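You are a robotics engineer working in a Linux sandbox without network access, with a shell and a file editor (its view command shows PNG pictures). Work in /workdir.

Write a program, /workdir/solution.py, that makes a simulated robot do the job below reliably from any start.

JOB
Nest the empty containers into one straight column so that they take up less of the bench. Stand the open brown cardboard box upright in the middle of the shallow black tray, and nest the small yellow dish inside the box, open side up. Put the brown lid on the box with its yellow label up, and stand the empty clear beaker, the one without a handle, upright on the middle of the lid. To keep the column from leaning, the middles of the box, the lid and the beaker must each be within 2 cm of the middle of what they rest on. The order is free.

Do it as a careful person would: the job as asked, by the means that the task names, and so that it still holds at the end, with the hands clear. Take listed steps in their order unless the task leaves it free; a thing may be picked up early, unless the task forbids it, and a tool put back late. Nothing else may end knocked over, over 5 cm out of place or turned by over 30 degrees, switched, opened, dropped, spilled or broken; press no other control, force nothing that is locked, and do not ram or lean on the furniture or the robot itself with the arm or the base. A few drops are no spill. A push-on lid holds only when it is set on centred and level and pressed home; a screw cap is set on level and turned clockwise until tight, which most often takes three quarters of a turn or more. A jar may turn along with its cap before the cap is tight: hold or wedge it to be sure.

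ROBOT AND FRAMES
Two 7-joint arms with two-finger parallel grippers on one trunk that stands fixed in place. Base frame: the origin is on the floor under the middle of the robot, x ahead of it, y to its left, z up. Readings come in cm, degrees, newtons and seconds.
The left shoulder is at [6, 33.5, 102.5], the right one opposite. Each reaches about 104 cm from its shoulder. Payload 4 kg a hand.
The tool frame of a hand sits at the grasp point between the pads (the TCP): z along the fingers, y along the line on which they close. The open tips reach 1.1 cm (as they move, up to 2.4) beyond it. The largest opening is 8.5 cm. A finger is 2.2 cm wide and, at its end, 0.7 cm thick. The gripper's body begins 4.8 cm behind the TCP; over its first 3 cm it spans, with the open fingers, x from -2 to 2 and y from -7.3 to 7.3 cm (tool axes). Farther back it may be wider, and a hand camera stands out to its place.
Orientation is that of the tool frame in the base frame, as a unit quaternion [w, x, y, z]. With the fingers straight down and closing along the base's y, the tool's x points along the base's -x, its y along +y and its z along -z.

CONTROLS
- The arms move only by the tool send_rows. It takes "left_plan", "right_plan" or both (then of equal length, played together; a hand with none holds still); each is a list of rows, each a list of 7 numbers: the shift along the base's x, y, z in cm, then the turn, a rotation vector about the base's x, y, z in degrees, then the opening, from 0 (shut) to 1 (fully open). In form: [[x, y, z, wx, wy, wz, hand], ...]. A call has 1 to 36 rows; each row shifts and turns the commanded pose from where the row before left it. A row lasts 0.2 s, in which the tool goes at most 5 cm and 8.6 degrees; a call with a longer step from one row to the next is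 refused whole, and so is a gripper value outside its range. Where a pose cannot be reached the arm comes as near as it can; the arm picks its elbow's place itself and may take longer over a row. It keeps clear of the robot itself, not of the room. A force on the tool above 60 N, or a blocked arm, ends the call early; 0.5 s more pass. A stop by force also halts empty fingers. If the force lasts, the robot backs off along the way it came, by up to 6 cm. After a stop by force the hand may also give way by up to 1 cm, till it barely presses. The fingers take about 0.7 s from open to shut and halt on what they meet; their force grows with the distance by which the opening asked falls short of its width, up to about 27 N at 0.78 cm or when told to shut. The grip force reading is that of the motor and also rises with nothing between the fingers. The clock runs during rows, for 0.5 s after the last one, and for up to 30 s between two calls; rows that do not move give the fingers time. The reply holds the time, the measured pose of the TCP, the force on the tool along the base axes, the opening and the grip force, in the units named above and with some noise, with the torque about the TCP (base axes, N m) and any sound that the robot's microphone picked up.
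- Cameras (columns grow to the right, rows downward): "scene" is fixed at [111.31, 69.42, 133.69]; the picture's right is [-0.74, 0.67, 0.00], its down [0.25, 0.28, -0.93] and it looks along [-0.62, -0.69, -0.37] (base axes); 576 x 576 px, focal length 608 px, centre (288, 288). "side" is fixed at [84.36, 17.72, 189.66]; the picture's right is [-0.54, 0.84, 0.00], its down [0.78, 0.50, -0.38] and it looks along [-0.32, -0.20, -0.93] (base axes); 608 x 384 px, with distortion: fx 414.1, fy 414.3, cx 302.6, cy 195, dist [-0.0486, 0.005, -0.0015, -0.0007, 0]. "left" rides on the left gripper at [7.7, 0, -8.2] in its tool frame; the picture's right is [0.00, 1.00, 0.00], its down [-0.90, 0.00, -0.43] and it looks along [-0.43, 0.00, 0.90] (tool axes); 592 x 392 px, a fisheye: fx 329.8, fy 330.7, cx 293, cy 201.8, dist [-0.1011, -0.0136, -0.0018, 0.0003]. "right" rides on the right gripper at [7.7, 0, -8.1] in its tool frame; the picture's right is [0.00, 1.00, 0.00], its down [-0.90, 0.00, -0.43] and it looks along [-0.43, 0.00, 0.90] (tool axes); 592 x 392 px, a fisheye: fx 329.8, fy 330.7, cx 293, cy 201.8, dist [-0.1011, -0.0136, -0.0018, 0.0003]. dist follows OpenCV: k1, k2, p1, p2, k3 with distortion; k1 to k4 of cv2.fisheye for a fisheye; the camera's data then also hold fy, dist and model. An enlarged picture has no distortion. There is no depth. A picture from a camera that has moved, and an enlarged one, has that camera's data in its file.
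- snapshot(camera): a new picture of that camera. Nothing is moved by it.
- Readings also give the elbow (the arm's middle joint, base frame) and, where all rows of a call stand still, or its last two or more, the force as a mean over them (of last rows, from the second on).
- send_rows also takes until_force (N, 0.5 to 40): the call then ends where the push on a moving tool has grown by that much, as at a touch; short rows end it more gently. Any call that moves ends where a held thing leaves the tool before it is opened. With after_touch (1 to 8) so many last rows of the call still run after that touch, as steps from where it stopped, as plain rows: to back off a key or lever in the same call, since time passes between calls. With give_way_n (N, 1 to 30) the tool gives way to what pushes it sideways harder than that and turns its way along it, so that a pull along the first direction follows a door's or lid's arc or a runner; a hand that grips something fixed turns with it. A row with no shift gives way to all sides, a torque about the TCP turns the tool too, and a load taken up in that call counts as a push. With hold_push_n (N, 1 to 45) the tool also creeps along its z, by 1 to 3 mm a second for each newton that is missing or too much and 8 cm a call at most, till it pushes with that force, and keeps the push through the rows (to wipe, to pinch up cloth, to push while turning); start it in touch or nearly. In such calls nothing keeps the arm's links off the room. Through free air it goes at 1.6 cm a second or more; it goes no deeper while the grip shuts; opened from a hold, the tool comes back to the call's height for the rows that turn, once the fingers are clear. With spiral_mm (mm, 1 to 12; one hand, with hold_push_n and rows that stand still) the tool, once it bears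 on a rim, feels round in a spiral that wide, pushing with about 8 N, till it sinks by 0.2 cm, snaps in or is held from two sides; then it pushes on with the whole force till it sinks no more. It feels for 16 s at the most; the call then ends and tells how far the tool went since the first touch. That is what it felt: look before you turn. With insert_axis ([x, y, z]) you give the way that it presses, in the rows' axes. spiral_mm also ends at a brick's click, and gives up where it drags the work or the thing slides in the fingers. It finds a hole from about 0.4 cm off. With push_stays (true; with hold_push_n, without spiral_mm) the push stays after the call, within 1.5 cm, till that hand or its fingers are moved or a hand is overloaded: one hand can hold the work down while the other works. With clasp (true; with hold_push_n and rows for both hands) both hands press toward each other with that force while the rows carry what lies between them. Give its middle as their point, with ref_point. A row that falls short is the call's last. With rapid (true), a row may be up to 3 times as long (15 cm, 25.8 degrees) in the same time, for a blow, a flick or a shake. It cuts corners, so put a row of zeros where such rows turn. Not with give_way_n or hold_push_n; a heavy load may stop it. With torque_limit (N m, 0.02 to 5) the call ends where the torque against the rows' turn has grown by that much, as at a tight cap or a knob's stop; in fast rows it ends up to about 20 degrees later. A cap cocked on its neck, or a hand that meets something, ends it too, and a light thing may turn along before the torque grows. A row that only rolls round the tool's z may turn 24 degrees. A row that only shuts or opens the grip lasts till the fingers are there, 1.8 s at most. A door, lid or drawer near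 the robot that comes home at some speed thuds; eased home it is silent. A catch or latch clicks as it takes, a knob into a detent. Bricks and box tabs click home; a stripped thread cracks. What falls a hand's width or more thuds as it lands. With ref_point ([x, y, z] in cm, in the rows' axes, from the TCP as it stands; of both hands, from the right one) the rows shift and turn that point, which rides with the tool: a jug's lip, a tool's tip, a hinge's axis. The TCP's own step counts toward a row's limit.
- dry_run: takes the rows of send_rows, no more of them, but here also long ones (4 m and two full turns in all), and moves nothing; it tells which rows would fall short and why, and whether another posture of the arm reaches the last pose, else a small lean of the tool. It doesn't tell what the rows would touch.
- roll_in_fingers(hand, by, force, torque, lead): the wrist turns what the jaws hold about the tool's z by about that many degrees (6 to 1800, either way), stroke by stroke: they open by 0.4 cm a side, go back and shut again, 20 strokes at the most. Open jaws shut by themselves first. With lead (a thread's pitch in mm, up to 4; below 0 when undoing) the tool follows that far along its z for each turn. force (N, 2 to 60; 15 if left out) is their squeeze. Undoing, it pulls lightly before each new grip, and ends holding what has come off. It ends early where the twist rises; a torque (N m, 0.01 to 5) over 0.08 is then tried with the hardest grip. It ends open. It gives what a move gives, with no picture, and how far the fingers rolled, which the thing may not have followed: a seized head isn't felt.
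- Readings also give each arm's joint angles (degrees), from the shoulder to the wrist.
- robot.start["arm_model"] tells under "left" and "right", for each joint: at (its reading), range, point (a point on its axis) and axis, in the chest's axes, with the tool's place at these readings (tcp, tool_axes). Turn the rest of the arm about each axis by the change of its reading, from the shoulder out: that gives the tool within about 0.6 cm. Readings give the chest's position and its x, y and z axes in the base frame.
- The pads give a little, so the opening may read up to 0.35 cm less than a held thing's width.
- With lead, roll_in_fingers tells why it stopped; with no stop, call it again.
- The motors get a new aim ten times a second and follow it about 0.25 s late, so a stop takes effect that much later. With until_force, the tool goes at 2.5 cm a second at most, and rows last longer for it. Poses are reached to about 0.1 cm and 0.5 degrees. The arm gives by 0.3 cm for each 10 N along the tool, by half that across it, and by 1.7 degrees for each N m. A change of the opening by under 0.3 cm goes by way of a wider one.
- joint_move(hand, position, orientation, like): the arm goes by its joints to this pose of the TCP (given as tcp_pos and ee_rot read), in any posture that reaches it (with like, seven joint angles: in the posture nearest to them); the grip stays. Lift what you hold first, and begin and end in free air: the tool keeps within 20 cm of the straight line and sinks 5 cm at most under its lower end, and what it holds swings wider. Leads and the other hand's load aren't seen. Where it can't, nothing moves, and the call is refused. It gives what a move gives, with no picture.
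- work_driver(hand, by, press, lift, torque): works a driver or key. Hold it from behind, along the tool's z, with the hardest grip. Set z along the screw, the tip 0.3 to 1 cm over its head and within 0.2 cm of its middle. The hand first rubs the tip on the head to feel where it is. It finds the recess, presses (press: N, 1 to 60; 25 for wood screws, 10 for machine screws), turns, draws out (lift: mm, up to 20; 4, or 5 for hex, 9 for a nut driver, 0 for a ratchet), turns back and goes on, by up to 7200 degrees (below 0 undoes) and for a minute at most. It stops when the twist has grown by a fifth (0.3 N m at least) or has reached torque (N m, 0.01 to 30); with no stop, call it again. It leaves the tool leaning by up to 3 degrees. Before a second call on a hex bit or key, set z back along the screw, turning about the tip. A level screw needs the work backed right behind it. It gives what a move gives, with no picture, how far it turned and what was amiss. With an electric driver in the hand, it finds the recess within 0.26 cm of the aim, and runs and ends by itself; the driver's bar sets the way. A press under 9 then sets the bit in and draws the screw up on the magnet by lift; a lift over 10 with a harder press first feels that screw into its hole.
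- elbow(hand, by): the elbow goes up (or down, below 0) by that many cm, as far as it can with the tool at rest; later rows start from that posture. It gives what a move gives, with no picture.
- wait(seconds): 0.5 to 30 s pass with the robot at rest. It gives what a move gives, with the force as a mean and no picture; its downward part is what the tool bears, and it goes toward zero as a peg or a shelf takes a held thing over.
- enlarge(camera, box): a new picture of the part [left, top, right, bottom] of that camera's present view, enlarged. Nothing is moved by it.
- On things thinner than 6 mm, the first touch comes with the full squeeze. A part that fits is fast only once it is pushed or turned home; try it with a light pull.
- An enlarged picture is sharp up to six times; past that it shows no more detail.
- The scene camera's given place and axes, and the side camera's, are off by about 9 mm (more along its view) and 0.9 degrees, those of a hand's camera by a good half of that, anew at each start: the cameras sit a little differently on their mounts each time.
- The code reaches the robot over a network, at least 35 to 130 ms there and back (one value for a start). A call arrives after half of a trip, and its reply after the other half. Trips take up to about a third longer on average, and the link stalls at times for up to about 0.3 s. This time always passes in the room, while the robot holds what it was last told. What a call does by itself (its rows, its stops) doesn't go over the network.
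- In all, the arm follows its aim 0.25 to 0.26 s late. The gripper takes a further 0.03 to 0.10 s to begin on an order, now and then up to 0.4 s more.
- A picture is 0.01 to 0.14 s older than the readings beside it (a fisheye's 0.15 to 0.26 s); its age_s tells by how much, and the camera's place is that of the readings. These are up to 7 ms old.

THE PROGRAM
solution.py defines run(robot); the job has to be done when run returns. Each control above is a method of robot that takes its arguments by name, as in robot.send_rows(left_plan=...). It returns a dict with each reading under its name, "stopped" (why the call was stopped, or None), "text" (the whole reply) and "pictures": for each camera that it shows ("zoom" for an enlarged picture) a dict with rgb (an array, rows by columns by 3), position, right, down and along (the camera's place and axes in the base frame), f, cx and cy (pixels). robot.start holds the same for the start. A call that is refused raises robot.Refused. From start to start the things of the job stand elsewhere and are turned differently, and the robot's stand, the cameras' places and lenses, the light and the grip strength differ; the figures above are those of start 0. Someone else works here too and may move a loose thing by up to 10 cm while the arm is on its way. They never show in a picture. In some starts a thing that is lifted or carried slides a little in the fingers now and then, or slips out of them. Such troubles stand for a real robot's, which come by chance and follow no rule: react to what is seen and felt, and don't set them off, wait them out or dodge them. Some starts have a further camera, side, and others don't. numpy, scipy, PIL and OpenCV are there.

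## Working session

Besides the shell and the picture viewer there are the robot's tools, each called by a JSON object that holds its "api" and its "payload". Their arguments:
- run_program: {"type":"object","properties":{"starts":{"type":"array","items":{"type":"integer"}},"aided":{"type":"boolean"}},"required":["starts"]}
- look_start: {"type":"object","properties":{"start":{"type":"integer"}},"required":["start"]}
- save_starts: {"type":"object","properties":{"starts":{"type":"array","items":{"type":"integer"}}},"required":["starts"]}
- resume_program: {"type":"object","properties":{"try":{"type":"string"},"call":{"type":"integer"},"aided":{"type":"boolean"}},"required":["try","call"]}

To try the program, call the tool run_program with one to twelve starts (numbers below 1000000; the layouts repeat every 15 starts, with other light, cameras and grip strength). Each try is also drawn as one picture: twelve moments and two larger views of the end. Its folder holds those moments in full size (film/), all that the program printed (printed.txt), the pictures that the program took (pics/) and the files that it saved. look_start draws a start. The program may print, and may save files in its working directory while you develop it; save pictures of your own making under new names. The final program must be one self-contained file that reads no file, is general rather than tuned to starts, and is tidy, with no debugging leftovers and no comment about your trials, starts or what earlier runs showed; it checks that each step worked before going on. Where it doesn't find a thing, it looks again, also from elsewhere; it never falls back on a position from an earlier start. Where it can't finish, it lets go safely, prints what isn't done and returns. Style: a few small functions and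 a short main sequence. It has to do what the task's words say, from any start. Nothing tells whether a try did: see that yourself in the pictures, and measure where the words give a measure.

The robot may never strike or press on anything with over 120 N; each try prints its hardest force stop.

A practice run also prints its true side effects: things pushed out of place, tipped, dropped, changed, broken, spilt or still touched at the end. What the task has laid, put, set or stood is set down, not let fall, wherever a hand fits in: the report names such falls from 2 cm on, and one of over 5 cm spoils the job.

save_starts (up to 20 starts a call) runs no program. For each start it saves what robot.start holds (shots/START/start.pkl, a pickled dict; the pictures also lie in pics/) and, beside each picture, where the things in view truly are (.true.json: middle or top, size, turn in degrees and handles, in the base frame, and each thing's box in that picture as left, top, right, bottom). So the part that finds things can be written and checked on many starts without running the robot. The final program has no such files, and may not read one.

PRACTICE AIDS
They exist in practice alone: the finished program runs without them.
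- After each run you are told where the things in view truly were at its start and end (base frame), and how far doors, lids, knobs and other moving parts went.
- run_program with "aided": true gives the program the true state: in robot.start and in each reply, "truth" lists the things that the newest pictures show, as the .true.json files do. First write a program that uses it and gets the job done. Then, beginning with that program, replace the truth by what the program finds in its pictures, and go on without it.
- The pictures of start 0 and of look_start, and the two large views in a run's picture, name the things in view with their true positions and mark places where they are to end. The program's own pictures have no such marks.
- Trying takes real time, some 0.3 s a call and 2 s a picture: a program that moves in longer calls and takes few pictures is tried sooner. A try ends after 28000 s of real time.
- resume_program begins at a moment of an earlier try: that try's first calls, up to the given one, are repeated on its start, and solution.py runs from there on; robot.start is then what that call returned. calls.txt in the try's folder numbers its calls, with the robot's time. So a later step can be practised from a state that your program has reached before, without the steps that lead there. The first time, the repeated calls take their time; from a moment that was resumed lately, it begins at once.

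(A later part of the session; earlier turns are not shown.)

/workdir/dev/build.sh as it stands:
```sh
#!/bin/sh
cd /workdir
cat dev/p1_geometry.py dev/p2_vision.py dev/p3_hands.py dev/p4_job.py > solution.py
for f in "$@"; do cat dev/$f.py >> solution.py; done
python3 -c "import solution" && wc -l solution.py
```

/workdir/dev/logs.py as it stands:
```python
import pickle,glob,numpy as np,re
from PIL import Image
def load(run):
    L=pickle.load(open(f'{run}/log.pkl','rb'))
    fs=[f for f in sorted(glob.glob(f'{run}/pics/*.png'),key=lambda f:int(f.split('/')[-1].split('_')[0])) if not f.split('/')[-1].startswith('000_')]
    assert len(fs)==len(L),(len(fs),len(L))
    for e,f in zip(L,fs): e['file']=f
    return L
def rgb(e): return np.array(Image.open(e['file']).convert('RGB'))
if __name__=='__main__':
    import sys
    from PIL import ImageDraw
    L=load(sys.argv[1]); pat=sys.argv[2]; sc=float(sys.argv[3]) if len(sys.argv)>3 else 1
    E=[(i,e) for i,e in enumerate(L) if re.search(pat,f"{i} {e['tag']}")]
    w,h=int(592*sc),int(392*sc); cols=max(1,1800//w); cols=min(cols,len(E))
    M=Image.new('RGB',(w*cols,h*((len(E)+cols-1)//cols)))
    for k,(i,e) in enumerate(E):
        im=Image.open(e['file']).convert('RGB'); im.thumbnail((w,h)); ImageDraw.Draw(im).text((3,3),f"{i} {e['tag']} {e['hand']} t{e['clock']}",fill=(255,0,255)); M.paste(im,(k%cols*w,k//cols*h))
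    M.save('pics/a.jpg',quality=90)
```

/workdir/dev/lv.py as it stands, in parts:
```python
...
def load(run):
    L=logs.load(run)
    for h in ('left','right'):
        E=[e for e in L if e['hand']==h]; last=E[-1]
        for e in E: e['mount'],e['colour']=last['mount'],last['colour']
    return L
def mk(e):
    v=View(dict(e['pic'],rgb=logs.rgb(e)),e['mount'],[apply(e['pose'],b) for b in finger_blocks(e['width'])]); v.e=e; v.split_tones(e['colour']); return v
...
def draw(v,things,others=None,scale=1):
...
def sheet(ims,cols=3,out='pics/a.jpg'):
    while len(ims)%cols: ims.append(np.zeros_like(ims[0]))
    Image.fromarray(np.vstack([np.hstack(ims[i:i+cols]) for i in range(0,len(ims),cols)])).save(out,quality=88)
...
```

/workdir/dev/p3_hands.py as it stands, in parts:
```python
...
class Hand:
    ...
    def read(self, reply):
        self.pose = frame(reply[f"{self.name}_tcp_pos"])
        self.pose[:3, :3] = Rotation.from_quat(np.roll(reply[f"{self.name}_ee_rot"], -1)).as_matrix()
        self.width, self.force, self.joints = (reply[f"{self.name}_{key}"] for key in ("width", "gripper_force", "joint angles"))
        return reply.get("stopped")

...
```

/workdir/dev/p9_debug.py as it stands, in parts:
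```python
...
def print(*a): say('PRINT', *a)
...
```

```bash
cd /workdir && sed -n '/DROP dish/,$p' runs/028_start6/log.txt | grep -v "confirm\|find.*tray\|PRINT\|travel" | cut -c1-150 | head -60; echo; sed -n '/t217/,/PICK lid/p' runs/028_start11/log.txt | cut -c1-150
```

```text
t193 DROP dish [ 0.7 -0.   5.7] lies [0.6 0.5 1.7] 0
t193 the dish slipped out of the fingers
t195   release dish off goal [-0.04  0.01  5.09] w 0.0
t206   find #39 box [ 0.07 -0.    0.02 -0.01  0.    0.  ] agr 1.00 
t206   find #39 dish [ 0.09 -0.    0.02  0.15  0.    0.  ] agr 1.00 
t206 PICK dish left [ 69.32  -3.48  90.43 -88.85  30.     0.  ]
t218 the dish slipped out of the fingers
t219   release dish off goal [-0.28  0.49  2.39] w 0.02
t230   find #44 box [ 0.08  0.01  0.02 -0.05  0.    0.  ] agr 0.99 
t230   find #44 dish [0.06 0.04 0.02 0.28 0.   0.  ] agr 1.00 
t240   find #46 lid [ 0.07 -0.02  0.02 -0.13  0.    0.  ] agr 1.00 
t240 PICK lid right [ 71.76 -40.02  87.98  -0.13  20.    -0.  ]
t244    off aim #47 [ 0.21 -0.02  0.37] 0.5 [5.4, 42.1, 24.0, 75.3, -26.5, 48.0, 24.7]
t253   lifted w 7.72 7.15 15.8
t253 PUT lid [71.64 -4.87 90.57  0.28 20.04 -0.04]
t256    stop: stopped in row 14 (right hand): the held thing left the tool
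t256 the lid slipped out of the fingers
t257   release lid off goal [  0.04 -15.73   1.5 ] w 7.16
t266   find #51 lid [ 0.1  -0.02  0.02  0.41  0.    0.  ] agr 1.00 MOVED 10.0
t272   find #53 lid [ 0.1  -0.02  0.02  0.31  0.    0.  ] agr 1.00 
t272 PICK lid right [ 71.69 -30.73  87.98   0.31  20.    -0.  ]
t282   lifted w 7.71 7.27 13.3
t282 PUT lid [71.78 -5.04 90.7  -0.1  20.04 -0.16]
t288   hold #56 lid was [0.05 0.1  0.04 0.31 0.   0.  ] now [0.11 0.04 0.18 0.23 0.11 0.  ] agr 1.00 w 7.71
t306    stop: stopped in row 7 (right hand): touch
t306   release lid off goal [ 0.03 -0.08  0.1 ] w 7.71
t315   find #58 lid [ 0.09  0.06  0.02 -0.17  0.    0.  ] agr 0.95 
t326   find #60 beaker [-0.   -0.17  0.07  0.    0.    0.  ] agr 0.94 
t326 PICK beaker left [79.74 38.45 93.97 26.   30.   -0.  ]
t340   lifted w 6.95 6.43 16.4
t340 PUT beaker [ 72.31  -5.07  98.51 -20.25  30.39  -0.22]
t342    stop: stopped in row 11 (left hand): the held thing left the tool
t342 the beaker slipped out of the fingers
t344   release beaker off goal [ 6.03 34.82  0.11] w 6.49
t354   find #65 beaker [ 0.04 -0.1   0.07 39.    0.    0.  ] agr 0.89 MOVED 4.9
t360   find #67 beaker [ 0.06 -0.19  0.07 -3.    0.    0.  ] agr 0.95 
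t360 PICK beaker left [79.1  34.53 93.97 26.   30.   -0.  ]
t375   lifted w 6.83 6.43 16.6
t375 PUT beaker [ 71.95  -5.15  98.43 -20.33  30.34   0.06]
t383   hold #70 beaker was [-0.21  0.08  0.17 -5.    0.33  1.  ] now [-0.22 -0.08 -0.06 -5.    0.77  1.  ] agr 0.76 w 6.8
t386    stop: stopped in row 8 (left hand): touch
t386   release beaker off goal [ 0.03 -0.02 -0.02] w 6.8
t396   find #72 lid [ 0.03 -0.04  0.02 -0.34  0.    0.  ] agr 0.66 
t396   find #72 beaker [-0.13 -0.12  0.02  7.5   0.    0.  ] agr 0.88 

t217 DROP dish [0.4 0.1 4.8] lies [0.4 0.1 1.7] 0
t217 the dish slipped out of the fingers
t217 PRINT Trying again: the dish slipped out of the fingers
t218   release dish off goal [-0.4   0.17  4.16] w 0.01
t229   find #42 tray [-0.12  0.08  0.02  0.07  0.    0.  ] agr 0.98 
t229   confirm #42 lid [ 0.02  0.1   0.02 -0.26  0.    0.  ] agr 1.00 32 shift 0.11
t229   find #42 box [-0.07  0.07  0.02 -0.17  0.    0.  ] agr 0.99 
t229   find #42 dish [-0.13  0.1   0.02  0.18  0.    0.  ] agr 0.99 
t229 PICK dish right [63.84 -0.49 90.44 91.18 20.   -0.  ]
t234   confirm #43 dish [-0.1  -0.03  0.02 -0.74  0.    0.  ] agr 0.86 28 shift 0.13
t236    stop: stopped in row 3 (right hand): touch
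t236 the fingers met something on the way to the dish
t236 PRINT Trying again: the fingers met something on the way to the dish
t246   find #45 tray [-0.12  0.07  0.02  0.06  0.    0.  ] agr 0.96 
t246   confirm #45 lid [-0.03  0.02  0.02  0.14  0.    0.  ] agr 1.00 38 shift 0.08
t246   find #45 box [-0.15  0.06  0.02 -0.2   0.    0.  ] agr 0.99 
t246   find #45 dish [-0.11  0.09  0.02  0.02  0.    0.  ] agr 0.97 
t253   find #47 lid [-0.1   0.06  0.02  0.12  0.    0.  ] agr 1.00 
t253 PICK lid right [ 66.59 -34.94  87.97   0.12  20.    -0.  ]
```

```bash
cd /workdir && dev/build.sh && cp solution.py dev/good_028.py && dev/build.sh p9_debug
```

```text
1050 solution.py
1150 solution.py
```

{"api": "run_program", "payload": {"starts": [1021,2036,3053,4060,5077,6084,7108,8114,9127,10142,11153,12162]}}

```text
start 1021: the program ran to its end; ended at 277 s after 166 calls; force stops 0; side effects: none; picture: runs/029_start1021/film.png
truly, at the start (base frame, cm): repair job box middle [53.5, -12.6, 87.9], turned 0.0 degrees; antistatic tray top [62.0, 0.0, 86.3], turned 0.0 degrees; scrap dish middle [60.9, 32.5, 87.1], turned 3.0 degrees; repair job box top [53.5, -12.6, 86.2], turned 0.0 degrees; job box lid middle [62.0, -35.0, 86.8], turned 0.0 degrees; lab beaker middle [62.8, 42.2, 90.7], turned 24.0 degrees; antistatic tray middle [62.0, 0.0, 87.1], turned 0.0 degrees; job label middle [62.0, -35.0, 87.6], turned 0.0 degrees
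truly, at the end (base frame, cm): repair job box middle [61.7, -0.1, 88.3], turned 0.0 degrees; antistatic tray top [62.0, 0.0, 86.3], turned 0.0 degrees; scrap dish middle [62.6, -0.1, 87.7], turned 179.0 degrees; repair job box top [61.7, -0.1, 86.6], turned 0.0 degrees; job box lid middle [61.7, -0.1, 89.6], turned 0.0 degrees; lab beaker middle [61.8, -0.1, 95.2], turned 14.0 degrees; fine screwdriver middle [72.1, -47.6, 86.5], turned 92.0 degrees; fine screwdriver middle [73.8, -48.0, 86.5], turned 90.0 degrees; fine screwdriver middle [75.5, -48.4, 86.5], turned 88.0 degrees; antistatic brush middle [74.0, 52.0, 86.8], turned 0.0 degrees; supply lead plug middle [78.8, 30.0, 86.3], turned -90.0 degrees; solder reel middle [79.2, -50.5, 87.3], turned -90.0 degrees; green test board middle [83.5, -43.5, 86.5], turned -86.0 degrees; supply lead middle [86.7, 39.9, 86.3]; blue audio board middle [78.5, 58.2, 86.5], turned -98.0 degrees; cleaning cloth middle [56.9, 66.8, 86.1]
truly, parts that move: disc hub turns from 0 (shut) to 360 (open) degrees: -0 at the start, -0 to -0 on the way, -0 at the end; reset lever turns from 0 (shut) to 22 (open) degrees: -0 at the start, -0 to -0 on the way, -0 at the end; fan push switch slides from 0 (shut) to 3 (open) mm: -0 at the start, -0 to -0 on the way, -0 at the end; fan rotor turns from 0 (shut) to 360 (open) degrees: 0 at the start, 0 to 0 on the way, 0 at the end

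placed ['box', 'dish', 'lid', 'beaker'] bo BO bo di DI di li LI li be BE be  pics 42 t 277 cpu 28

start 2036: the program ran to its end; ended at 368 s after 225 calls; force stops 0; side effects: none; picture: runs/029_start2036/film.png
truly, at the start (base frame, cm): repair job box middle [71.0, -24.3, 87.9], turned 0.0 degrees; antistatic tray top [67.0, 0.0, 86.3], turned 0.0 degrees; scrap dish middle [56.1, 31.4, 87.1], turned -172.0 degrees; repair job box top [71.0, -24.3, 86.2], turned 0.0 degrees; job box lid middle [67.0, -35.0, 86.8], turned 0.0 degrees; lab beaker middle [59.3, 43.4, 90.7], turned -21.0 degrees; job label middle [67.0, -35.0, 87.6], turned 0.0 degrees; antistatic tray middle [67.0, 0.0, 87.1], turned 0.0 degrees
truly, at the end (base frame, cm): repair job box middle [66.9, 0.0, 88.3], turned 0.0 degrees; antistatic tray top [67.0, 0.0, 86.3], turned 0.0 degrees; scrap dish middle [67.7, 0.0, 87.7], turned 0.0 degrees; repair job box top [66.9, 0.0, 86.6], turned 0.0 degrees; job box lid middle [66.8, 0.0, 89.6], turned 0.0 degrees; lab beaker middle [66.7, 0.0, 95.2], turned -14.0 degrees; fine screwdriver middle [77.1, -47.6, 86.5], turned 92.0 degrees; fine screwdriver middle [78.8, -48.0, 86.5], turned 90.0 degrees; antistatic brush middle [79.0, 52.0, 86.8], turned 0.0 degrees; fine screwdriver middle [80.5, -48.4, 86.5], turned 88.0 degrees; supply lead plug middle [83.8, 30.0, 86.3], turned -90.0 degrees; cleaning cloth middle [61.9, 66.8, 86.1]; solder reel middle [84.2, -50.5, 87.3], turned -90.0 degrees; green test board middle [88.5, -43.5, 86.5], turned -86.0 degrees; blue audio board middle [83.5, 58.2, 86.5], turned -98.0 degrees; supply lead middle [91.7, 39.9, 86.3]
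truly, parts that move: reset lever turns from 0 (shut) to 22 (open) degrees: -0 at the start, -0 to -0 on the way, -0 at the end; fan push switch slides from 0 (shut) to 3 (open) mm: -0 at the start, -0 to -0 on the way, -0 at the end; disc hub turns from 0 (shut) to 360 (open) degrees: -0 at the start, -0 to -0 on the way, -0 at the end; lens sled slides from 0 (shut) to 11 (open) mm: 0 at the start, 0 to 0 on the way, 0 at the end; fan rotor turns from 0 (shut) to 360 (open) degrees: 0 at the start, 0 to 0 on the way, 0 at the end
t160 the dish slipped out of the fingers
t305 the beaker slipped out of the fingers
placed ['box', 'dish', 'lid', 'beaker'] bo BO bo di DI di bo DI di li LI li be BE be BE be  pics 58 t 368 cpu 37

start 3053: the program ran to its end; ended at 278 s after 166 calls; force stops 0; side effects: none; picture: runs/029_start3053/film.png
truly, at the start (base frame, cm): repair job box middle [58.5, -18.4, 87.9], turned 0.0 degrees; antistatic tray top [62.0, -5.0, 86.3], turned 0.0 degrees; scrap dish middle [55.6, 13.1, 87.1], turned 52.0 degrees; repair job box top [58.5, -18.4, 86.2], turned 0.0 degrees; job box lid middle [62.0, -40.0, 86.8], turned 0.0 degrees; lab beaker middle [69.9, 37.9, 90.7], turned 14.0 degrees; job label middle [62.0, -40.0, 87.6], turned 0.0 degrees; antistatic tray middle [62.0, -5.0, 87.1], turned 0.0 degrees; fine screwdriver middle [72.1, -52.6, 86.5], turned 92.0 degrees; fine screwdriver middle [73.8, -53.0, 86.5], turned 90.0 degrees; fine screwdriver middle [75.5, -53.4, 86.5], turned 88.0 degrees
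truly, at the end (base frame, cm): repair job box middle [62.0, -4.8, 88.3], turned 0.0 degrees; antistatic tray top [62.0, -5.0, 86.3], turned 0.0 degrees; scrap dish middle [61.3, -5.0, 87.7], turned -1.0 degrees; repair job box top [62.0, -4.8, 86.6], turned 0.0 degrees; job box lid middle [61.9, -4.9, 89.6], turned 0.0 degrees; lab beaker middle [62.0, -4.8, 95.2], turned 16.0 degrees; antistatic brush middle [74.0, 47.0, 86.8], turned 0.0 degrees; fine screwdriver middle [72.1, -52.6, 86.5], turned 92.0 degrees; fine screwdriver middle [73.8, -53.0, 86.5], turned 90.0 degrees; fine screwdriver middle [75.5, -53.4, 86.5], turned 88.0 degrees; cleaning cloth middle [56.9, 61.8, 86.1]; supply lead plug middle [78.8, 25.0, 86.3], turned -90.0 degrees; blue audio board middle [78.5, 53.2, 86.5], turned -98.0 degrees; solder reel middle [79.2, -55.5, 87.3], turned -90.0 degrees; green test board middle [83.5, -48.5, 86.5], turned -86.0 degrees; card adapter middle [84.2, -20.4, 90.9], turned -88.0 degrees
truly, parts that move: disc hub turns from 0 (shut) to 360 (open) degrees: -0 at the start, -0 to -0 on the way, -0 at the end; fan push switch slides from 0 (shut) to 3 (open) mm: -0 at the start, -0 to -0 on the way, -0 at the end; reset lever turns from 0 (shut) to 22 (open) degrees: -0 at the start, -0 to -0 on the way, -0 at the end; lens sled slides from 0 (shut) to 11 (open) mm: 0 at the start, 0 to 0 on the way, 0 at the end; fan rotor turns from 0 (shut) to 360 (open) degrees: 0 at the start, 0 to 0 on the way, 0 at the end; ultrasonic bath power switch turns from -12 (shut) to 12 (open) degrees: -12 at the start, -12 to -12 on the way, -12 at the end; voltage dial turns from 0 (shut) to 240 (open) degrees: 0 at the start, 0 to 0 on the way, 0 at the end; output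 button slides from 0 (shut) to 2 (open) mm: -0 at the start, -0 to -0 on the way, -0 at the end

placed ['box', 'dish', 'lid', 'beaker'] bo BO bo di DI di li LI li be BE be  pics 42 t 278 cpu 34

start 4060: the program ran to its end; ended at 325 s after 198 calls; force stops 0; side effects: none; picture: runs/029_start4060/film.png
truly, at the start (base frame, cm): repair job box middle [61.2, -12.2, 87.9], turned 0.0 degrees; antistatic tray top [62.0, 0.0, 86.3], turned 0.0 degrees; scrap dish middle [65.8, 21.2, 87.1], turned -75.0 degrees; repair job box top [61.2, -12.2, 86.2], turned 0.0 degrees; job box lid middle [62.0, -35.0, 86.8], turned 0.0 degrees; lab beaker middle [68.7, 44.9, 90.7], turned 163.0 degrees; antistatic tray middle [62.0, 0.0, 87.1], turned 0.0 degrees
truly, at the end (base frame, cm): repair job box middle [61.9, 0.0, 88.3], turned 0.0 degrees; antistatic tray top [62.0, 0.0, 86.3], turned 0.0 degrees; scrap dish middle [61.2, -0.2, 87.7], turned -180.0 degrees; repair job box top [61.9, 0.0, 86.6], turned 0.0 degrees; job box lid middle [61.9, -0.1, 89.6], turned 0.0 degrees; lab beaker middle [62.2, -0.1, 95.2], turned 161.0 degrees; fine screwdriver middle [72.1, -47.6, 86.5], turned 92.0 degrees; fine screwdriver middle [73.8, -48.0, 86.5], turned 90.0 degrees; antistatic brush middle [74.0, 52.0, 86.8], turned 0.0 degrees; fine screwdriver middle [75.5, -48.4, 86.5], turned 88.0 degrees; supply lead plug middle [78.8, 30.0, 86.3], turned -90.0 degrees; solder reel middle [79.2, -50.5, 87.3], turned -90.0 degrees; green test board middle [83.5, -43.5, 86.5], turned -86.0 degrees; supply lead middle [86.7, 39.9, 86.3]; blue audio board middle [78.5, 58.2, 86.5], turned -98.0 degrees; cleaning cloth middle [56.9, 66.8, 86.1]
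truly, parts that move: disc hub turns from 0 (shut) to 360 (open) degrees: -0 at the start, -0 to -0 on the way, -0 at the end; fan push switch slides from 0 (shut) to 3 (open) mm: -0 at the start, -0 to -0 on the way, -0 at the end; reset lever turns from 0 (shut) to 22 (open) degrees: -0 at the start, -0 to -0 on the way, -0 at the end; fan rotor turns from 0 (shut) to 360 (open) degrees: 0 at the start, 0 to 0 on the way, 0 at the end; ultrasonic bath power switch turns from -12 (shut) to 12 (open) degrees: -12 at the start, -12 to -12 on the way, -12 at the end
t108 the tray is not where it was
t110 aside box
placed ['box', 'dish', 'lid', 'beaker'] bo BO bo tr BO bo di DI di li LI li be BE be  pics 51 t 325 cpu 39

start 5077: the program ran to its end; ended at 278 s after 167 calls; force stops 0; side effects: none; picture: runs/029_start5077/film.png
truly, at the start (base frame, cm): repair job box middle [71.3, -18.3, 87.9], turned 0.0 degrees; antistatic tray top [67.0, 5.0, 86.3], turned 0.0 degrees; scrap dish middle [74.3, 34.3, 87.1], turned -8.0 degrees; repair job box top [71.3, -18.3, 86.2], turned 0.0 degrees; job box lid middle [67.0, -30.0, 86.8], turned 0.0 degrees; lab beaker middle [53.9, 30.9, 90.7], turned -43.0 degrees; job label middle [67.0, -30.0, 87.6], turned 0.0 degrees; antistatic tray middle [67.0, 5.0, 87.1], turned 0.0 degrees
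truly, at the end (base frame, cm): repair job box middle [67.0, 5.0, 88.3], turned 0.0 degrees; antistatic tray top [67.0, 5.0, 86.3], turned 0.0 degrees; scrap dish middle [66.2, 5.1, 87.7], turned 180.0 degrees; repair job box top [67.0, 5.0, 86.6], turned 0.0 degrees; job box lid middle [66.9, 4.9, 89.6], turned 0.0 degrees; lab beaker middle [66.8, 5.2, 95.2], turned -40.0 degrees; fine screwdriver middle [77.1, -42.6, 86.5], turned 92.0 degrees; fine screwdriver middle [78.8, -43.0, 86.5], turned 90.0 degrees; fine screwdriver middle [80.5, -43.4, 86.5], turned 88.0 degrees; supply lead plug middle [83.8, 35.0, 86.3], turned -90.0 degrees; solder reel middle [84.2, -45.5, 87.3], turned -90.0 degrees; antistatic brush middle [79.0, 57.0, 86.8], turned 0.0 degrees; green test board middle [88.5, -38.5, 86.5], turned -86.0 degrees; job label middle [66.9, 4.9, 90.4], turned 0.0 degrees; antistatic tray middle [67.0, 5.0, 87.1], turned 0.0 degrees; cleaning cloth middle [61.9, 71.8, 86.1]
truly, parts that move: reset lever turns from 0 (shut) to 22 (open) degrees: -0 at the start, -0 to -0 on the way, -0 at the end; fan push switch slides from 0 (shut) to 3 (open) mm: -0 at the start, -0 to -0 on the way, -0 at the end; disc hub turns from 0 (shut) to 360 (open) degrees: -0 at the start, -0 to -0 on the way, -0 at the end; lens sled slides from 0 (shut) to 11 (open) mm: 0 at the start, 0 to 0 on the way, 0 at the end; fan rotor turns from 0 (shut) to 360 (open) degrees: 0 at the start, 0 to 0 on the way, 0 at the end

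placed ['box', 'dish', 'lid', 'beaker'] bo BO bo di DI di li LI li be BE be  pics 42 t 278 cpu 32

start 6084: the program ran to its end; ended at 292 s after 166 calls; force stops 0; side effects: none; picture: runs/029_start6084/film.png
truly, at the start (base frame, cm): repair job box middle [69.3, -30.8, 87.9], turned 0.0 degrees; antistatic tray top [67.0, -5.0, 86.3], turned 0.0 degrees; scrap dish middle [56.2, 14.3, 87.1], turned 128.0 degrees; repair job box top [69.3, -30.8, 86.2], turned 0.0 degrees; job box lid middle [67.0, -40.0, 86.8], turned 0.0 degrees; lab beaker middle [71.7, 15.3, 90.7], turned 41.0 degrees; antistatic tray middle [67.0, -5.0, 87.1], turned 0.0 degrees; job label middle [67.0, -40.0, 87.6], turned 0.0 degrees
truly, at the end (base frame, cm): repair job box middle [66.8, -4.8, 88.3], turned 0.0 degrees; antistatic tray top [67.0, -5.0, 86.3], turned 0.0 degrees; scrap dish middle [67.7, -4.9, 87.7], turned 0.0 degrees; repair job box top [66.8, -4.8, 86.6], turned 0.0 degrees; job box lid middle [66.7, -4.9, 89.6], turned 0.0 degrees; lab beaker middle [66.7, -5.0, 95.2], turned 39.0 degrees; antistatic brush middle [79.0, 47.0, 86.8], turned 0.0 degrees; cleaning cloth middle [61.9, 61.8, 86.1]; fine screwdriver middle [77.1, -52.6, 86.5], turned 92.0 degrees; fine screwdriver middle [78.8, -53.0, 86.5], turned 90.0 degrees; fine screwdriver middle [80.5, -53.4, 86.5], turned 88.0 degrees; supply lead plug middle [83.8, 25.0, 86.3], turned -90.0 degrees; blue audio board middle [83.5, 53.2, 86.5], turned -98.0 degrees; job label middle [66.7, -4.9, 90.4], turned 0.0 degrees; solder reel middle [84.2, -55.5, 87.3], turned -90.0 degrees; green test board middle [88.5, -48.5, 86.5], turned -86.0 degrees
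truly, parts that move: disc hub turns from 0 (shut) to 360 (open) degrees: -0 at the start, -0 to -0 on the way, -0 at the end; fan push switch slides from 0 (shut) to 3 (open) mm: -0 at the start, -0 to -0 on the way, -0 at the end; reset lever turns from 0 (shut) to 22 (open) degrees: -0 at the start, -0 to -0 on the way, -0 at the end; fan rotor turns from 0 (shut) to 360 (open) degrees: 0 at the start, 0 to 0 on the way, 0 at the end

placed ['box', 'dish', 'lid', 'beaker'] bo BO bo di DI di li LI li be BE be  pics 42 t 292 cpu 43

start 7108: the program ran to its end; ended at 266 s after 163 calls; force stops 0; side effects: none; picture: runs/029_start7108/film.png
truly, at the start (base frame, cm): repair job box middle [53.2, -16.2, 87.9], turned 0.0 degrees; antistatic tray top [62.0, 0.0, 86.3], turned 0.0 degrees; scrap dish middle [65.3, 28.4, 87.1], turned -39.0 degrees; repair job box top [53.2, -16.2, 86.2], turned 0.0 degrees; job box lid middle [62.0, -35.0, 86.8], turned 0.0 degrees; lab beaker middle [54.4, 23.6, 90.7], turned -99.0 degrees; antistatic tray middle [62.0, 0.0, 87.1], turned 0.0 degrees; job label middle [62.0, -35.0, 87.6], turned 0.0 degrees; supply lead plug middle [78.8, 30.0, 86.3], turned -90.0 degrees
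truly, at the end (base frame, cm): repair job box middle [62.1, -0.2, 88.3], turned 0.0 degrees; antistatic tray top [62.0, 0.0, 86.3], turned 0.0 degrees; scrap dish middle [63.0, -0.1, 87.7], turned -180.0 degrees; repair job box top [62.1, -0.2, 86.6], turned 0.0 degrees; job box lid middle [62.1, -0.2, 89.6], turned 0.0 degrees; lab beaker middle [62.2, 0.0, 95.2], turned -143.0 degrees; fine screwdriver middle [72.1, -47.6, 86.5], turned 92.0 degrees; fine screwdriver middle [73.8, -48.0, 86.5], turned 90.0 degrees; antistatic brush middle [74.0, 52.0, 86.8], turned 0.0 degrees; fine screwdriver middle [75.5, -48.4, 86.5], turned 88.0 degrees; supply lead plug middle [78.8, 30.0, 86.3], turned -90.0 degrees; solder reel middle [79.2, -50.5, 87.3], turned -90.0 degrees; green test board middle [83.5, -43.5, 86.5], turned -86.0 degrees; supply lead middle [86.7, 39.9, 86.3]; blue audio board middle [78.5, 58.2, 86.5], turned -98.0 degrees; cleaning cloth middle [56.9, 66.8, 86.1]
truly, parts that move: disc hub turns from 0 (shut) to 360 (open) degrees: -0 at the start, -0 to -0 on the way, -0 at the end; reset lever turns from 0 (shut) to 22 (open) degrees: -0 at the start, -0 to -0 on the way, -0 at the end; fan push switch slides from 0 (shut) to 3 (open) mm: -0 at the start, -0 to -0 on the way, -0 at the end; fan rotor turns from 0 (shut) to 360 (open) degrees: 0 at the start, 0 to 0 on the way, 0 at the end

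placed ['box', 'dish', 'lid', 'beaker'] bo BO bo di DI di li LI li be BE be  pics 42 t 266 cpu 28

start 8114: the program ran to its end; ended at 349 s after 203 calls; force stops 0; side effects: none; picture: runs/029_start8114/film.png
truly, at the start (base frame, cm): repair job box middle [49.6, -30.1, 87.9], turned 0.0 degrees; antistatic tray top [62.0, 0.0, 86.3], turned 0.0 degrees; scrap dish middle [67.5, 11.2, 87.1], turned 142.0 degrees; repair job box top [49.6, -30.1, 86.2], turned 0.0 degrees; job box lid middle [62.0, -35.0, 86.8], turned 0.0 degrees; lab beaker middle [56.7, 43.1, 90.7], turned 9.0 degrees; antistatic tray middle [62.0, 0.0, 87.1], turned 0.0 degrees; job label middle [62.0, -35.0, 87.6], turned 0.0 degrees; four-port controller board middle [82.6, -2.4, 88.2], turned -90.0 degrees; supply lead plug middle [78.8, 30.0, 86.3], turned -90.0 degrees; printed fan bracket middle [90.0, -0.1, 89.0], turned -94.0 degrees
truly, at the end (base frame, cm): repair job box middle [62.4, 1.1, 88.3], turned 0.0 degrees; antistatic tray top [62.0, 0.8, 86.3], turned 0.0 degrees; scrap dish middle [61.7, 1.1, 87.7], turned 0.0 degrees; repair job box top [62.4, 1.1, 86.6], turned 0.0 degrees; job box lid middle [62.4, 1.2, 89.6], turned 0.0 degrees; lab beaker middle [62.4, 1.2, 95.2], turned 2.0 degrees; fine screwdriver middle [72.1, -47.6, 86.5], turned 92.0 degrees; fine screwdriver middle [73.8, -48.0, 86.5], turned 90.0 degrees; antistatic brush middle [74.0, 52.0, 86.8], turned 0.0 degrees; fine screwdriver middle [75.5, -48.4, 86.5], turned 88.0 degrees; supply lead plug middle [78.8, 30.0, 86.3], turned -90.0 degrees; solder reel middle [79.2, -50.5, 87.3], turned -90.0 degrees; green test board middle [83.5, -43.5, 86.5], turned -86.0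 degrees; supply lead middle [86.7, 39.9, 86.3]; blue audio board middle [78.5, 58.2, 86.5], turned -98.0 degrees; cleaning cloth middle [56.9, 66.8, 86.1]
truly, parts that move: disc hub turns from 0 (shut) to 360 (open) degrees: -0 at the start, -0 to -0 on the way, -0 at the end; fan push switch slides from 0 (shut) to 3 (open) mm: -0 at the start, -0 to -0 on the way, -0 at the end; reset lever turns from 0 (shut) to 22 (open) degrees: -0 at the start, -0 to -0 on the way, -0 at the end; fan rotor turns from 0 (shut) to 360 (open) degrees: 0 at the start, 0 to 0 on the way, 0 at the end
t225 the lid did not come to rest at the right height
t226 aside lid
placed ['box', 'dish', 'lid', 'beaker'] bo BO bo di DI di li LI li di LI li be BE be  pics 52 t 349 cpu 37

start 9127: the program ran to its end; ended at 297 s after 183 calls; force stops 0; side effects: none; picture: runs/029_start9127/film.png
truly, at the start (base frame, cm): repair job box middle [71.3, -18.3, 87.9], turned 0.0 degrees; antistatic tray top [67.0, 5.0, 86.3], turned 0.0 degrees; scrap dish middle [74.3, 34.3, 87.1], turned -8.0 degrees; repair job box top [71.3, -18.3, 86.2], turned 0.0 degrees; job box lid middle [67.0, -30.0, 86.8], turned 0.0 degrees; lab beaker middle [53.9, 30.9, 90.7], turned -43.0 degrees; job label middle [67.0, -30.0, 87.6], turned 0.0 degrees; antistatic tray middle [67.0, 5.0, 87.1], turned 0.0 degrees; fine screwdriver middle [77.1, -42.6, 86.5], turned 92.0 degrees; fine screwdriver middle [78.8, -43.0, 86.5], turned 90.0 degrees; fine screwdriver middle [80.5, -43.4, 86.5], turned 88.0 degrees
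truly, at the end (base frame, cm): repair job box middle [67.0, 5.2, 88.3], turned 0.0 degrees; antistatic tray top [67.0, 5.0, 86.3], turned 0.0 degrees; scrap dish middle [66.2, 5.2, 87.7], turned 179.0 degrees; repair job box top [67.0, 5.2, 86.6], turned 0.0 degrees; job box lid middle [67.0, 5.2, 89.6], turned 0.0 degrees; lab beaker middle [67.0, 5.2, 95.2], turned -41.0 degrees; fine screwdriver middle [77.1, -42.6, 86.5], turned 92.0 degrees; fine screwdriver middle [78.8, -43.0, 86.5], turned 90.0 degrees; fine screwdriver middle [80.5, -43.4, 86.5], turned 88.0 degrees; supply lead plug middle [83.8, 35.0, 86.3], turned -90.0 degrees; solder reel middle [84.2, -45.5, 87.3], turned -90.0 degrees; antistatic brush middle [79.0, 57.0, 86.8], turned 0.0 degrees; green test board middle [88.5, -38.5, 86.5], turned -86.0 degrees; job label middle [67.0, 5.2, 90.4], turned 0.0 degrees; antistatic tray middle [67.0, 5.0, 87.1], turned 0.0 degrees; cleaning cloth middle [61.8, 71.8, 86.1]
truly, parts that move: fan push switch slides from 0 (shut) to 3 (open) mm: -0 at the start, -0 to -0 on the way, -0 at the end; reset lever turns from 0 (shut) to 22 (open) degrees: -0 at the start, -0 to -0 on the way, -0 at the end; disc hub turns from 0 (shut) to 360 (open) degrees: -0 at the start, -0 to -0 on the way, -0 at the end; lens sled slides from 0 (shut) to 11 (open) mm: 0 at the start, 0 to 0 on the way, 0 at the end; fan rotor turns from 0 (shut) to 360 (open) degrees: 0 at the start, 0 to 0 on the way, 0 at the end
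t104 the box slipped out of the fingers
placed ['box', 'dish', 'lid', 'beaker'] bo BO bo BO bo di DI di li LI li be BE be  pics 47 t 297 cpu 36

start 10142: the program ran to its end; ended at 278 s after 169 calls; force stops 0; side effects: none; picture: runs/029_start10142/film.png
truly, at the start (base frame, cm): repair job box middle [74.6, -20.3, 87.9], turned 0.0 degrees; antistatic tray top [72.0, 0.0, 86.3], turned 0.0 degrees; scrap dish middle [58.3, 27.7, 87.1], turned -89.0 degrees; repair job box top [74.6, -20.3, 86.2], turned 0.0 degrees; job box lid middle [72.0, -35.0, 86.8], turned 0.0 degrees; lab beaker middle [61.7, 39.9, 90.7], turned 16.0 degrees; job label middle [72.0, -35.0, 87.6], turned 0.0 degrees; antistatic tray middle [72.0, 0.0, 87.1], turned 0.0 degrees
truly, at the end (base frame, cm): repair job box middle [71.8, 0.2, 88.3], turned 0.0 degrees; antistatic tray top [72.0, 0.0, 86.3], turned 0.0 degrees; scrap dish middle [72.8, 0.4, 87.7], turned 180.0 degrees; repair job box top [71.8, 0.2, 86.6], turned 0.0 degrees; job box lid middle [71.8, 0.2, 89.6], turned 0.0 degrees; lab beaker middle [72.2, 0.1, 95.2], turned -5.0 degrees; fine screwdriver middle [82.1, -47.6, 86.5], turned 92.0 degrees; fine screwdriver middle [83.8, -48.0, 86.5], turned 90.0 degrees; antistatic brush middle [84.0, 52.0, 86.8], turned 0.0 degrees; fine screwdriver middle [85.5, -48.4, 86.5], turned 88.0 degrees; cleaning cloth middle [66.9, 66.8, 86.1]; supply lead plug middle [88.8, 30.0, 86.3], turned -90.0 degrees; solder reel middle [89.2, -50.5, 87.3], turned -90.0 degrees; green test board middle [93.5, -43.5, 86.5], turned -86.0 degrees; blue audio board middle [88.5, 58.2, 86.5], turned -98.0 degrees; job label middle [71.8, 0.2, 90.4], turned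 0.0 degrees
truly, parts that move: fan push switch slides from 0 (shut) to 3 (open) mm: -0 at the start, -0 to -0 on the way, -0 at the end; reset lever turns from 0 (shut) to 22 (open) degrees: -0 at the start, -0 to -0 on the way, -0 at the end; disc hub turns from 0 (shut) to 360 (open) degrees: -0 at the start, -0 to -0 on the way, -0 at the end; lens sled slides from 0 (shut) to 11 (open) mm: 0 at the start, 0 to 0 on the way, 0 at the end; fan rotor turns from 0 (shut) to 360 (open) degrees: 0 at the start, 0 to 0 on the way, 0 at the end

placed ['box', 'dish', 'lid', 'beaker'] bo BO bo di DI di li LI li be BE be  pics 42 t 278 cpu 34

start 11153: the program ran to its end; ended at 357 s after 224 calls; force stops 0; side effects: none; picture: runs/029_start11153/film.png
truly, at the start (base frame, cm): repair job box middle [58.5, -18.4, 87.9], turned 0.0 degrees; antistatic tray top [62.0, -5.0, 86.3], turned 0.0 degrees; scrap dish middle [55.6, 13.1, 87.1], turned 52.0 degrees; repair job box top [58.5, -18.4, 86.2], turned 0.0 degrees; job box lid middle [62.0, -40.0, 86.8], turned 0.0 degrees; lab beaker middle [69.9, 37.9, 90.7], turned 14.0 degrees; job label middle [62.0, -40.0, 87.6], turned 0.0 degrees; antistatic tray middle [62.0, -5.0, 87.1], turned 0.0 degrees; fine screwdriver middle [72.1, -52.6, 86.5], turned 92.0 degrees; fine screwdriver middle [73.8, -53.0, 86.5], turned 90.0 degrees
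truly, at the end (base frame, cm): repair job box middle [62.2, -4.7, 88.3], turned 0.0 degrees; antistatic tray top [62.0, -5.1, 86.3], turned 0.0 degrees; scrap dish middle [61.5, -4.8, 87.7], turned 0.0 degrees; repair job box top [62.2, -4.7, 86.6], turned 0.0 degrees; job box lid middle [62.2, -4.7, 89.6], turned 0.0 degrees; lab beaker middle [62.1, -4.6, 95.2], turned -3.0 degrees; antistatic brush middle [74.0, 47.0, 86.8], turned 0.0 degrees; fine screwdriver middle [72.1, -52.6, 86.5], turned 92.0 degrees; fine screwdriver middle [73.8, -53.0, 86.5], turned 90.0 degrees; cleaning cloth middle [56.9, 61.8, 86.1]; fine screwdriver middle [75.5, -53.4, 86.5], turned 88.0 degrees; supply lead plug middle [78.8, 25.0, 86.3], turned -90.0 degrees; blue audio board middle [78.5, 53.2, 86.5], turned -98.0 degrees; solder reel middle [79.2, -55.5, 87.3], turned -90.0 degrees; green test board middle [83.5, -48.5, 86.5], turned -86.0 degrees; supply lead middle [86.7, 34.9, 86.3]
truly, parts that move: disc hub turns from 0 (shut) to 360 (open) degrees: -0 at the start, -0 to -0 on the way, -0 at the end; fan push switch slides from 0 (shut) to 3 (open) mm: -0 at the start, -0 to -0 on the way, -0 at the end; reset lever turns from 0 (shut) to 22 (open) degrees: -0 at the start, -0 to -0 on the way, -0 at the end; lens sled slides from 0 (shut) to 11 (open) mm: 0 at the start, 0 to 0 on the way, 0 at the end; fan rotor turns from 0 (shut) to 360 (open) degrees: 0 at the start, 0 to 0 on the way, 0 at the end; ultrasonic bath power switch turns from -12 (shut) to 12 (open) degrees: -12 at the start, -12 to -12 on the way, -12 at the end; voltage dial turns from 0 (shut) to 240 (open) degrees: 0 at the start, 0 to 0 on the way, 0 at the end; output button slides from 0 (shut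) to 2 (open) mm: -0 at the start, -0 to -0 on the way, -0 at the end
t258 the beaker slipped out of the fingers
t295 the beaker slipped out of the fingers
placed ['box', 'dish', 'lid', 'beaker'] bo BO bo di DI di li LI li be BE be BE be BE be  pics 57 t 357 cpu 36

start 12162: the program ran to its end; ended at 267 s after 165 calls; force stops 0; side effects: none; picture: runs/029_start12162/film.png
truly, at the start (base frame, cm): repair job box middle [54.0, -17.9, 87.9], turned 0.0 degrees; antistatic tray top [62.0, 5.0, 86.3], turned 0.0 degrees; scrap dish middle [49.2, 14.6, 87.1], turned -95.0 degrees; repair job box top [54.0, -17.9, 86.2], turned 0.0 degrees; job box lid middle [62.0, -30.0, 86.8], turned 0.0 degrees; lab beaker middle [57.5, 33.3, 90.7], turned -73.0 degrees; antistatic tray middle [62.0, 5.0, 87.1], turned 0.0 degrees; job label middle [62.0, -30.0, 87.6], turned 0.0 degrees
truly, at the end (base frame, cm): repair job box middle [61.9, 5.0, 88.3], turned 0.0 degrees; antistatic tray top [62.0, 5.0, 86.3], turned 0.0 degrees; scrap dish middle [61.2, 5.0, 87.7], turned 180.0 degrees; repair job box top [61.9, 5.0, 86.6], turned 0.0 degrees; job box lid middle [61.9, 5.0, 89.6], turned 0.0 degrees; lab beaker middle [62.0, 5.1, 95.2], turned -42.0 degrees; fine screwdriver middle [72.1, -42.6, 86.5], turned 92.0 degrees; fine screwdriver middle [73.8, -43.0, 86.5], turned 90.0 degrees; fine screwdriver middle [75.5, -43.4, 86.5], turned 88.0 degrees; supply lead plug middle [78.8, 35.0, 86.3], turned -90.0 degrees; solder reel middle [79.2, -45.5, 87.3], turned -90.0 degrees; antistatic brush middle [74.0, 57.0, 86.8], turned 0.0 degrees; green test board middle [83.5, -38.5, 86.5], turned -86.0 degrees; supply lead middle [86.7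, 44.9, 86.3]; job label middle [61.9, 5.0, 90.4], turned 0.0 degrees; memory card middle [90.7, -39.5, 87.9], turned -90.0 degrees
truly, parts that move: fan push switch slides from 0 (shut) to 3 (open) mm: -0 at the start, -0 to -0 on the way, -0 at the end; reset lever turns from 0 (shut) to 22 (open) degrees: -0 at the start, -0 to -0 on the way, -0 at the end; disc hub turns from 0 (shut) to 360 (open) degrees: -0 at the start, -0 to -0 on the way, -0 at the end; lens sled slides from 0 (shut) to 11 (open) mm: 0 at the start, 0 to 0 on the way, 0 at the end; fan rotor turns from 0 (shut) to 360 (open) degrees: 0 at the start, 0 to 0 on the way, 0 at the end

placed ['box', 'dish', 'lid', 'beaker'] bo BO bo di DI di li LI li be BE be  pics 42 t 267 cpu 27
```

```bash
cd /workdir && grep -h -B3 -A2 "^t[0-9]* the \(beaker\|box\|dish\) slipped" runs/029_*/log.txt | grep "release\|stop\|lifted" | cut -c1-120; echo; sed -n '/PUT box/,/PICK box/p' runs/029_start4060/log.txt | head -14 | cut -c1-160; grep "find #1[0-9] tray" runs/029_start4060/log.txt; echo; sed -n '/PICK box/,/PICK beaker/p' runs/029_start8114/log.txt | grep -v "PRINT\|travel" | sed -n '5,60p' | cut -c1-160; head -3 runs/029_start8114/log.txt
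```

```text
t258    stop: stopped in row 10 (left hand): the held thing left the tool
t259   release beaker off goal [ 6.45 34.17  0.18] w 6.35
t295    stop: stopped in row 12 (left hand): the held thing left the tool
t296   release beaker off goal [ 4.92 28.98  0.59] w 6.44
t160    stop: stopped in row 27 (left hand): the held thing left the tool
t161   release dish off goal [-2.02 10.94  4.21] w 0.0
t305    stop: stopped in row 12 (left hand): the held thing left the tool
t306   release beaker off goal [-5.34 31.31  0.16] w 6.44

t105 PUT box [61.53  0.05 90.27 -0.25 20.15  0.02]
t105   travel box direct cost [24.3  0. ]
t108   hold #18 box was [62.07  0.07 89.99  0.13  0.  ] now [62.12  0.08 89.9   0.09  0.34] agr 1.00 w 7.11
t108   confirm #18 tray [61.76  0.06 86.02 -0.34  0.  ] agr 0.42 31 shift 0.18
t108 the tray is not where it was
t108 PRINT Trying again: the tray is not where it was
t110   hold #19 box was [62.12  0.08 89.89  0.09  0.34] now [62.1   0.08 89.9   0.1   0.15] agr 1.00 w 7.11
t110 PUT box [51.58 16.97 89.95 -0.21 19.99  0.01]
t110 aside box
t110   travel box direct cost [39.4  0. ]
t115   hold #20 box was [51.81 17.01 87.4   0.14  0.3 ] now [51.81 16.98 87.36  0.06  0.37] agr 1.00 w 7.11
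t118    stop: stopped in row 8 (right hand): touch
t118   release box off goal [ 0.09 -0.02 -0.1 ] w 7.11
t132   confirm #22 tray [61.97  0.09 86.02  0.16  0.  ] agr 1.00 39 shift 0.04
t71   find #13 tray [61.94  0.06 86.02  0.    0.  ] agr 0.98 

t110 PUT box [61.7  -0.09 90.29  0.01 19.92 -0.04]
t116   hold #18 box was [62.   -0.09 89.73  0.1   0.  ] now [62.07 -0.24 89.34  0.2   0.22] agr 1.00 w 7.11
t116   confirm #18 tray [61.99 -0.1  86.   -1.16  0.  ] agr 0.70 46 shift 0.01
t122    stop: stopped in row 19 (right hand): touch
t122   release box off goal [ 0.05  0.03 -0.01] w 7.11
t131   find #20 tray [62.03 -0.07 86.   -0.08  0.  ] agr 0.92 
t131   confirm #20 dish [ 67.52  11.05  86.   -37.2    0.  ] agr 1.00 40 shift 0.05
t131   find #20 box [61.96 -0.02 86.4  -0.29  0.  ] agr 0.99 
t142   confirm #22 tray [61.97 -0.1  86.    0.06  0.  ] agr 1.00 81 shift 0.06
t142   find #22 dish [ 67.51  11.09  86.   -37.5    0.  ] agr 0.88 
t142 PICK dish left [64.42 12.55 89.82 52.5  20.   -0.  ]
t147   confirm #23 dish [ 67.5   11.08  86.   -37.38   0.  ] agr 1.00 37 shift 0.01
t151   confirm #24 dish [ 67.53  11.08  86.   -37.34   0.  ] agr 1.00 28 shift 0.02
t154   lifted w 0.29 0 30.0
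t154 PUT dish [ 64.55   0.74  90.36 -90.11  20.14  -0.1 ]
t162   hold #25 dish was [ 61.23  -0.07  91.72 179.98   0.4 ] now [ 61.17  -0.18  91.59 179.94   0.27] agr 1.00 w 0.29
t162   confirm #25 tray [61.82 -0.11 86.   -0.06  0.  ] agr 0.72 64 shift 0.21
t170    stop: stopped in row 27 (left hand): touch
t170   release dish off goal [ 0.   -0.03 -0.14] w 0.29
t180   find #27 tray [61.97 -0.12 86.    0.07  0.  ] agr 0.95 
t180   confirm #27 lid [ 61.96 -35.23  86.    -1.2    0.  ] agr 1.00 30 shift 0.15
t180   find #27 box [61.91 -0.02 86.4  -0.17  0.  ] agr 0.94 
t180   find #27 dish [ 61.24  -0.1   86.6  179.8    0.  ] agr 0.97 
t191   confirm #29 tray [62.08 -0.21 86.   -0.68  0.  ] agr 1.00 43 shift 0.15
t191   find #29 lid [ 62.04 -35.1   86.     0.15   0.  ] agr 1.00 
t191 PICK lid right [ 61.73 -35.1   87.96   0.15  20.     0.  ]
t194   confirm #30 lid [ 62.03 -35.12  86.     0.02   0.  ] agr 1.00 94 shift 0.02
t199   confirm #31 lid [ 62.06 -35.12  86.     0.01   0.  ] agr 1.00 75 shift 0.03
t202   lifted w 7.74 7.27 14.1
t202 PUT lid [61.65 -0.08 90.74 -0.12 20.04 -0.36]
t208   hold #32 lid was [61.89 -0.01 91.68  0.03  0.11] now [61.92 -0.19 91.56  0.12  0.79] agr 1.00 w 7.74
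t208   confirm #32 tray [61.86 -0.12 86.   -0.33  0.  ] agr 0.84 19 shift 0.11
t222    stop: stopped in row 7 (right hand): touch
t223   hold #33 lid was [62.59  1.08 90.   -0.31  3.1 ] now [62.63  1.09 90.04 -0.35  3.04] agr 1.00 w 7.74
t225 the lid did not come to rest at the right height
t226   hold #34 lid was [62.65  1.02 92.57 -0.28  2.63] now [62.63  1.   92.58 -0.29  2.47] agr 1.00 w 7.74
t226 PUT lid [ 63.75 -15.88  88.02  -0.13  18.7   -0.03]
t226 aside lid
t230   hold #35 lid was [ 63.96 -16.01  87.51  -0.08   0.18] now [ 63.94 -16.01  87.44  -0.12   0.85] agr 1.00 w 7.74
t234    stop: stopped in row 9 (right hand): touch
t234   release lid off goal [0.01 0.   0.08] w 7.74
t243   confirm #37 tray [62.06 -0.15 86.   -0.14  0.  ] agr 1.00 62 shift 0.09
t243   confirm #37 box [62.48  0.07 86.4   0.85  0.  ] agr 0.91 33 shift 0.58
t243   confirm #37 dish [  61.87    1.1    86.6  -178.97    0.  ] agr 0.48 29 shift 1.36
t243   find #37 lid [ 64.01 -15.96  86.    -0.16   0.  ] agr 0.99 
t249   find #39 tray [62.02 -0.08 86.   -0.05  0.  ] agr 0.78 
t249   find #39 box [62.47  1.05 86.4   0.25  0.  ] agr 0.91 MOVED 1.2
t249   find #39 dish [61.84  0.99 86.6  -0.01  0.  ] agr 0.86 MOVED 1.2
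t249 PICK lid right [ 63.7  -15.96  87.96  -0.16  20.     0.  ]
t256   confirm #40 lid [ 64.01 -15.97  86.    -0.15   0.  ] agr 1.00 97 shift 0.02
t260   confirm #41 lid [ 64.   -15.99  86.    -0.25   0.  ] agr 1.00 77 shift 0.02
t263   lifted w 7.7 7.27 13.6
t263 PUT lid [62.13  1.05 90.79  0.04 20.04 -0.04]
t267   hold #42 lid was [62.49  1.03 91.6   0.29  0.21] now [62.55  0.9  91.74  0.16  0.74] agr 1.00 w 7.7
t267   confirm #42 tray [61.88 -0.13 86.   -0.17  0.  ] agr 0.97 30 shift 0.15
t286    stop: stopped in row 8 (right hand): touch
t39 calibrated left 7 [-0.11 -0.07 -0.49] 85.94 [0.19 0.37] 6 s
t76 calibrated right 7 [0.33 0.72 0.18] 86.0 [0.22 0.37] 5 s
t76   find #13 tray [61.99 -0.1  86.   -0.13  0.  ] agr 0.97 
```

```bash
cd /workdir && python3 - <<'E'
import glob,re,collections,numpy as np
D=collections.defaultdict(list)
for f in glob.glob('runs/02[2-9]_*/log.txt')+glob.glob('runs/019_*/log.txt'):
    L=open(f).read().split('\n'); stage=''
    for a,b in zip(L,L[1:]):
        m=re.search(r'confirm #(\d+) (\w+) .*agr ([\d.]+) (\d+) shift ([\d.]+)',b)
        if m and ' hold #' in a:
            D['put '+re.search(r'hold #\d+ (\w+)',a).group(1)].append((float(m.group(3)),int(m.group(4)),float(m.group(5)),f[5:-8],m.group(1)))
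        elif m and ('PICK' in a or 'off aim' in a): D['pick1 '+m.group(2)].append((float(m.group(3)),int(m.group(4)),float(m.group(5)),f[5:-8],m.group(1)))
for k,v in D.items():
    v.sort(); print(k,len(v),'min n',min(x[1] for x in v),'max shift',sorted(x[2] for x in v)[-3:],v[:4])
E
```

```text
pick1 tray 3 min n 39 max shift [0.09, 0.09, 0.09] [(1.0, 39, 0.09, '023_start0', '15'), (1.0, 39, 0.09, '024_start0', '15'), (1.0, 65, 0.09, '024_start0', '47')]
pick1 box 46 min n 50 max shift [0.08, 0.15, 0.43] [(0.0, 60, 0.0, '027_start2', '16'), (0.0, 60, 0.15, '022_start31', '16'), (0.0, 60, 0.43, '022_start34', '16'), (0.92, 60, 0.03, '022_start39', '16')]
put box 39 min n 19 max shift [0.23, 0.24, 0.28] [(0.42, 31, 0.18, '029_start4060', '18'), (0.46, 39, 0.17, '022_start35', '18'), (0.47, 30, 0.11, '028_start3', '24'), (0.47, 36, 0.28, '027_start2', '23')]
pick1 dish 63 min n 28 max shift [0.25, 0.28, 0.51] [(0.0, 29, 0.0, '022_start33', '23'), (0.0, 30, 0.0, '019_start3', '23'), (0.0, 30, 0.12, '022_start39', '23'), (0.0, 36, 0.51, '028_start6', '29')]
put dish 35 min n 41 max shift [0.19, 0.19, 0.21] [(0.63, 65, 0.05, '029_start11153', '25'), (0.68, 65, 0.07, '019_start7', '25'), (0.72, 64, 0.21, '029_start8114', '25'), (0.74, 61, 0.18, '029_start5077', '25')]
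pick1 lid 49 min n 86 max shift [0.07, 0.08, 0.12] [(0.98, 100, 0.0, '027_start2', '47'), (1.0, 86, 0.07, '027_start2', '63'), (1.0, 87, 0.08, '027_start2', '55'), (1.0, 89, 0.01, '024_start7', '99')]
put lid 32 min n 19 max shift [0.18, 0.18, 0.22] [(0.57, 23, 0.04, '029_start12162', '32'), (0.58, 19, 0.01, '029_start7108', '32'), (0.58, 19, 0.02, '022_start33', '37'), (0.68, 19, 0.03, '022_start35', '32')]
pick1 beaker 37 min n 60 max shift [0.08, 0.09, 0.38] [(0.03, 60, 0.38, '028_start3', '55'), (0.75, 60, 0.01, '029_start2036', '53'), (0.77, 60, 0.01, '029_start2036', '46'), (0.78, 60, 0.02, '019_start14', '47')]
put beaker 31 min n 99 max shift [0.13, 0.13, 0.14] [(0.66, 104, 0.09, '029_start5077', '39'), (0.67, 104, 0.07, '019_start13', '59'), (0.67, 104, 0.13, '029_start4060', '48'), (0.69, 104, 0.02, '022_start34', '44')]
```

```bash
cd /workdir && cat > dev/t_put.py <<'E'
exec(open('dev/lv.py').read().split("if __name__")[0])
ims=[]
for run,i in (('runs/029_start4060',18),('runs/022_start35',18),('runs/029_start12162',32)):
    L=load(run); e=L[i]; v=mk(e); T=dict(e['things']); T[e['load']]=e['pose']@e['hold']
    ims.append(draw(v,{'tray':T['tray']},T))
sheet(ims,3)
E
python3 dev/t_put.py
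```

```text
(no output)
```

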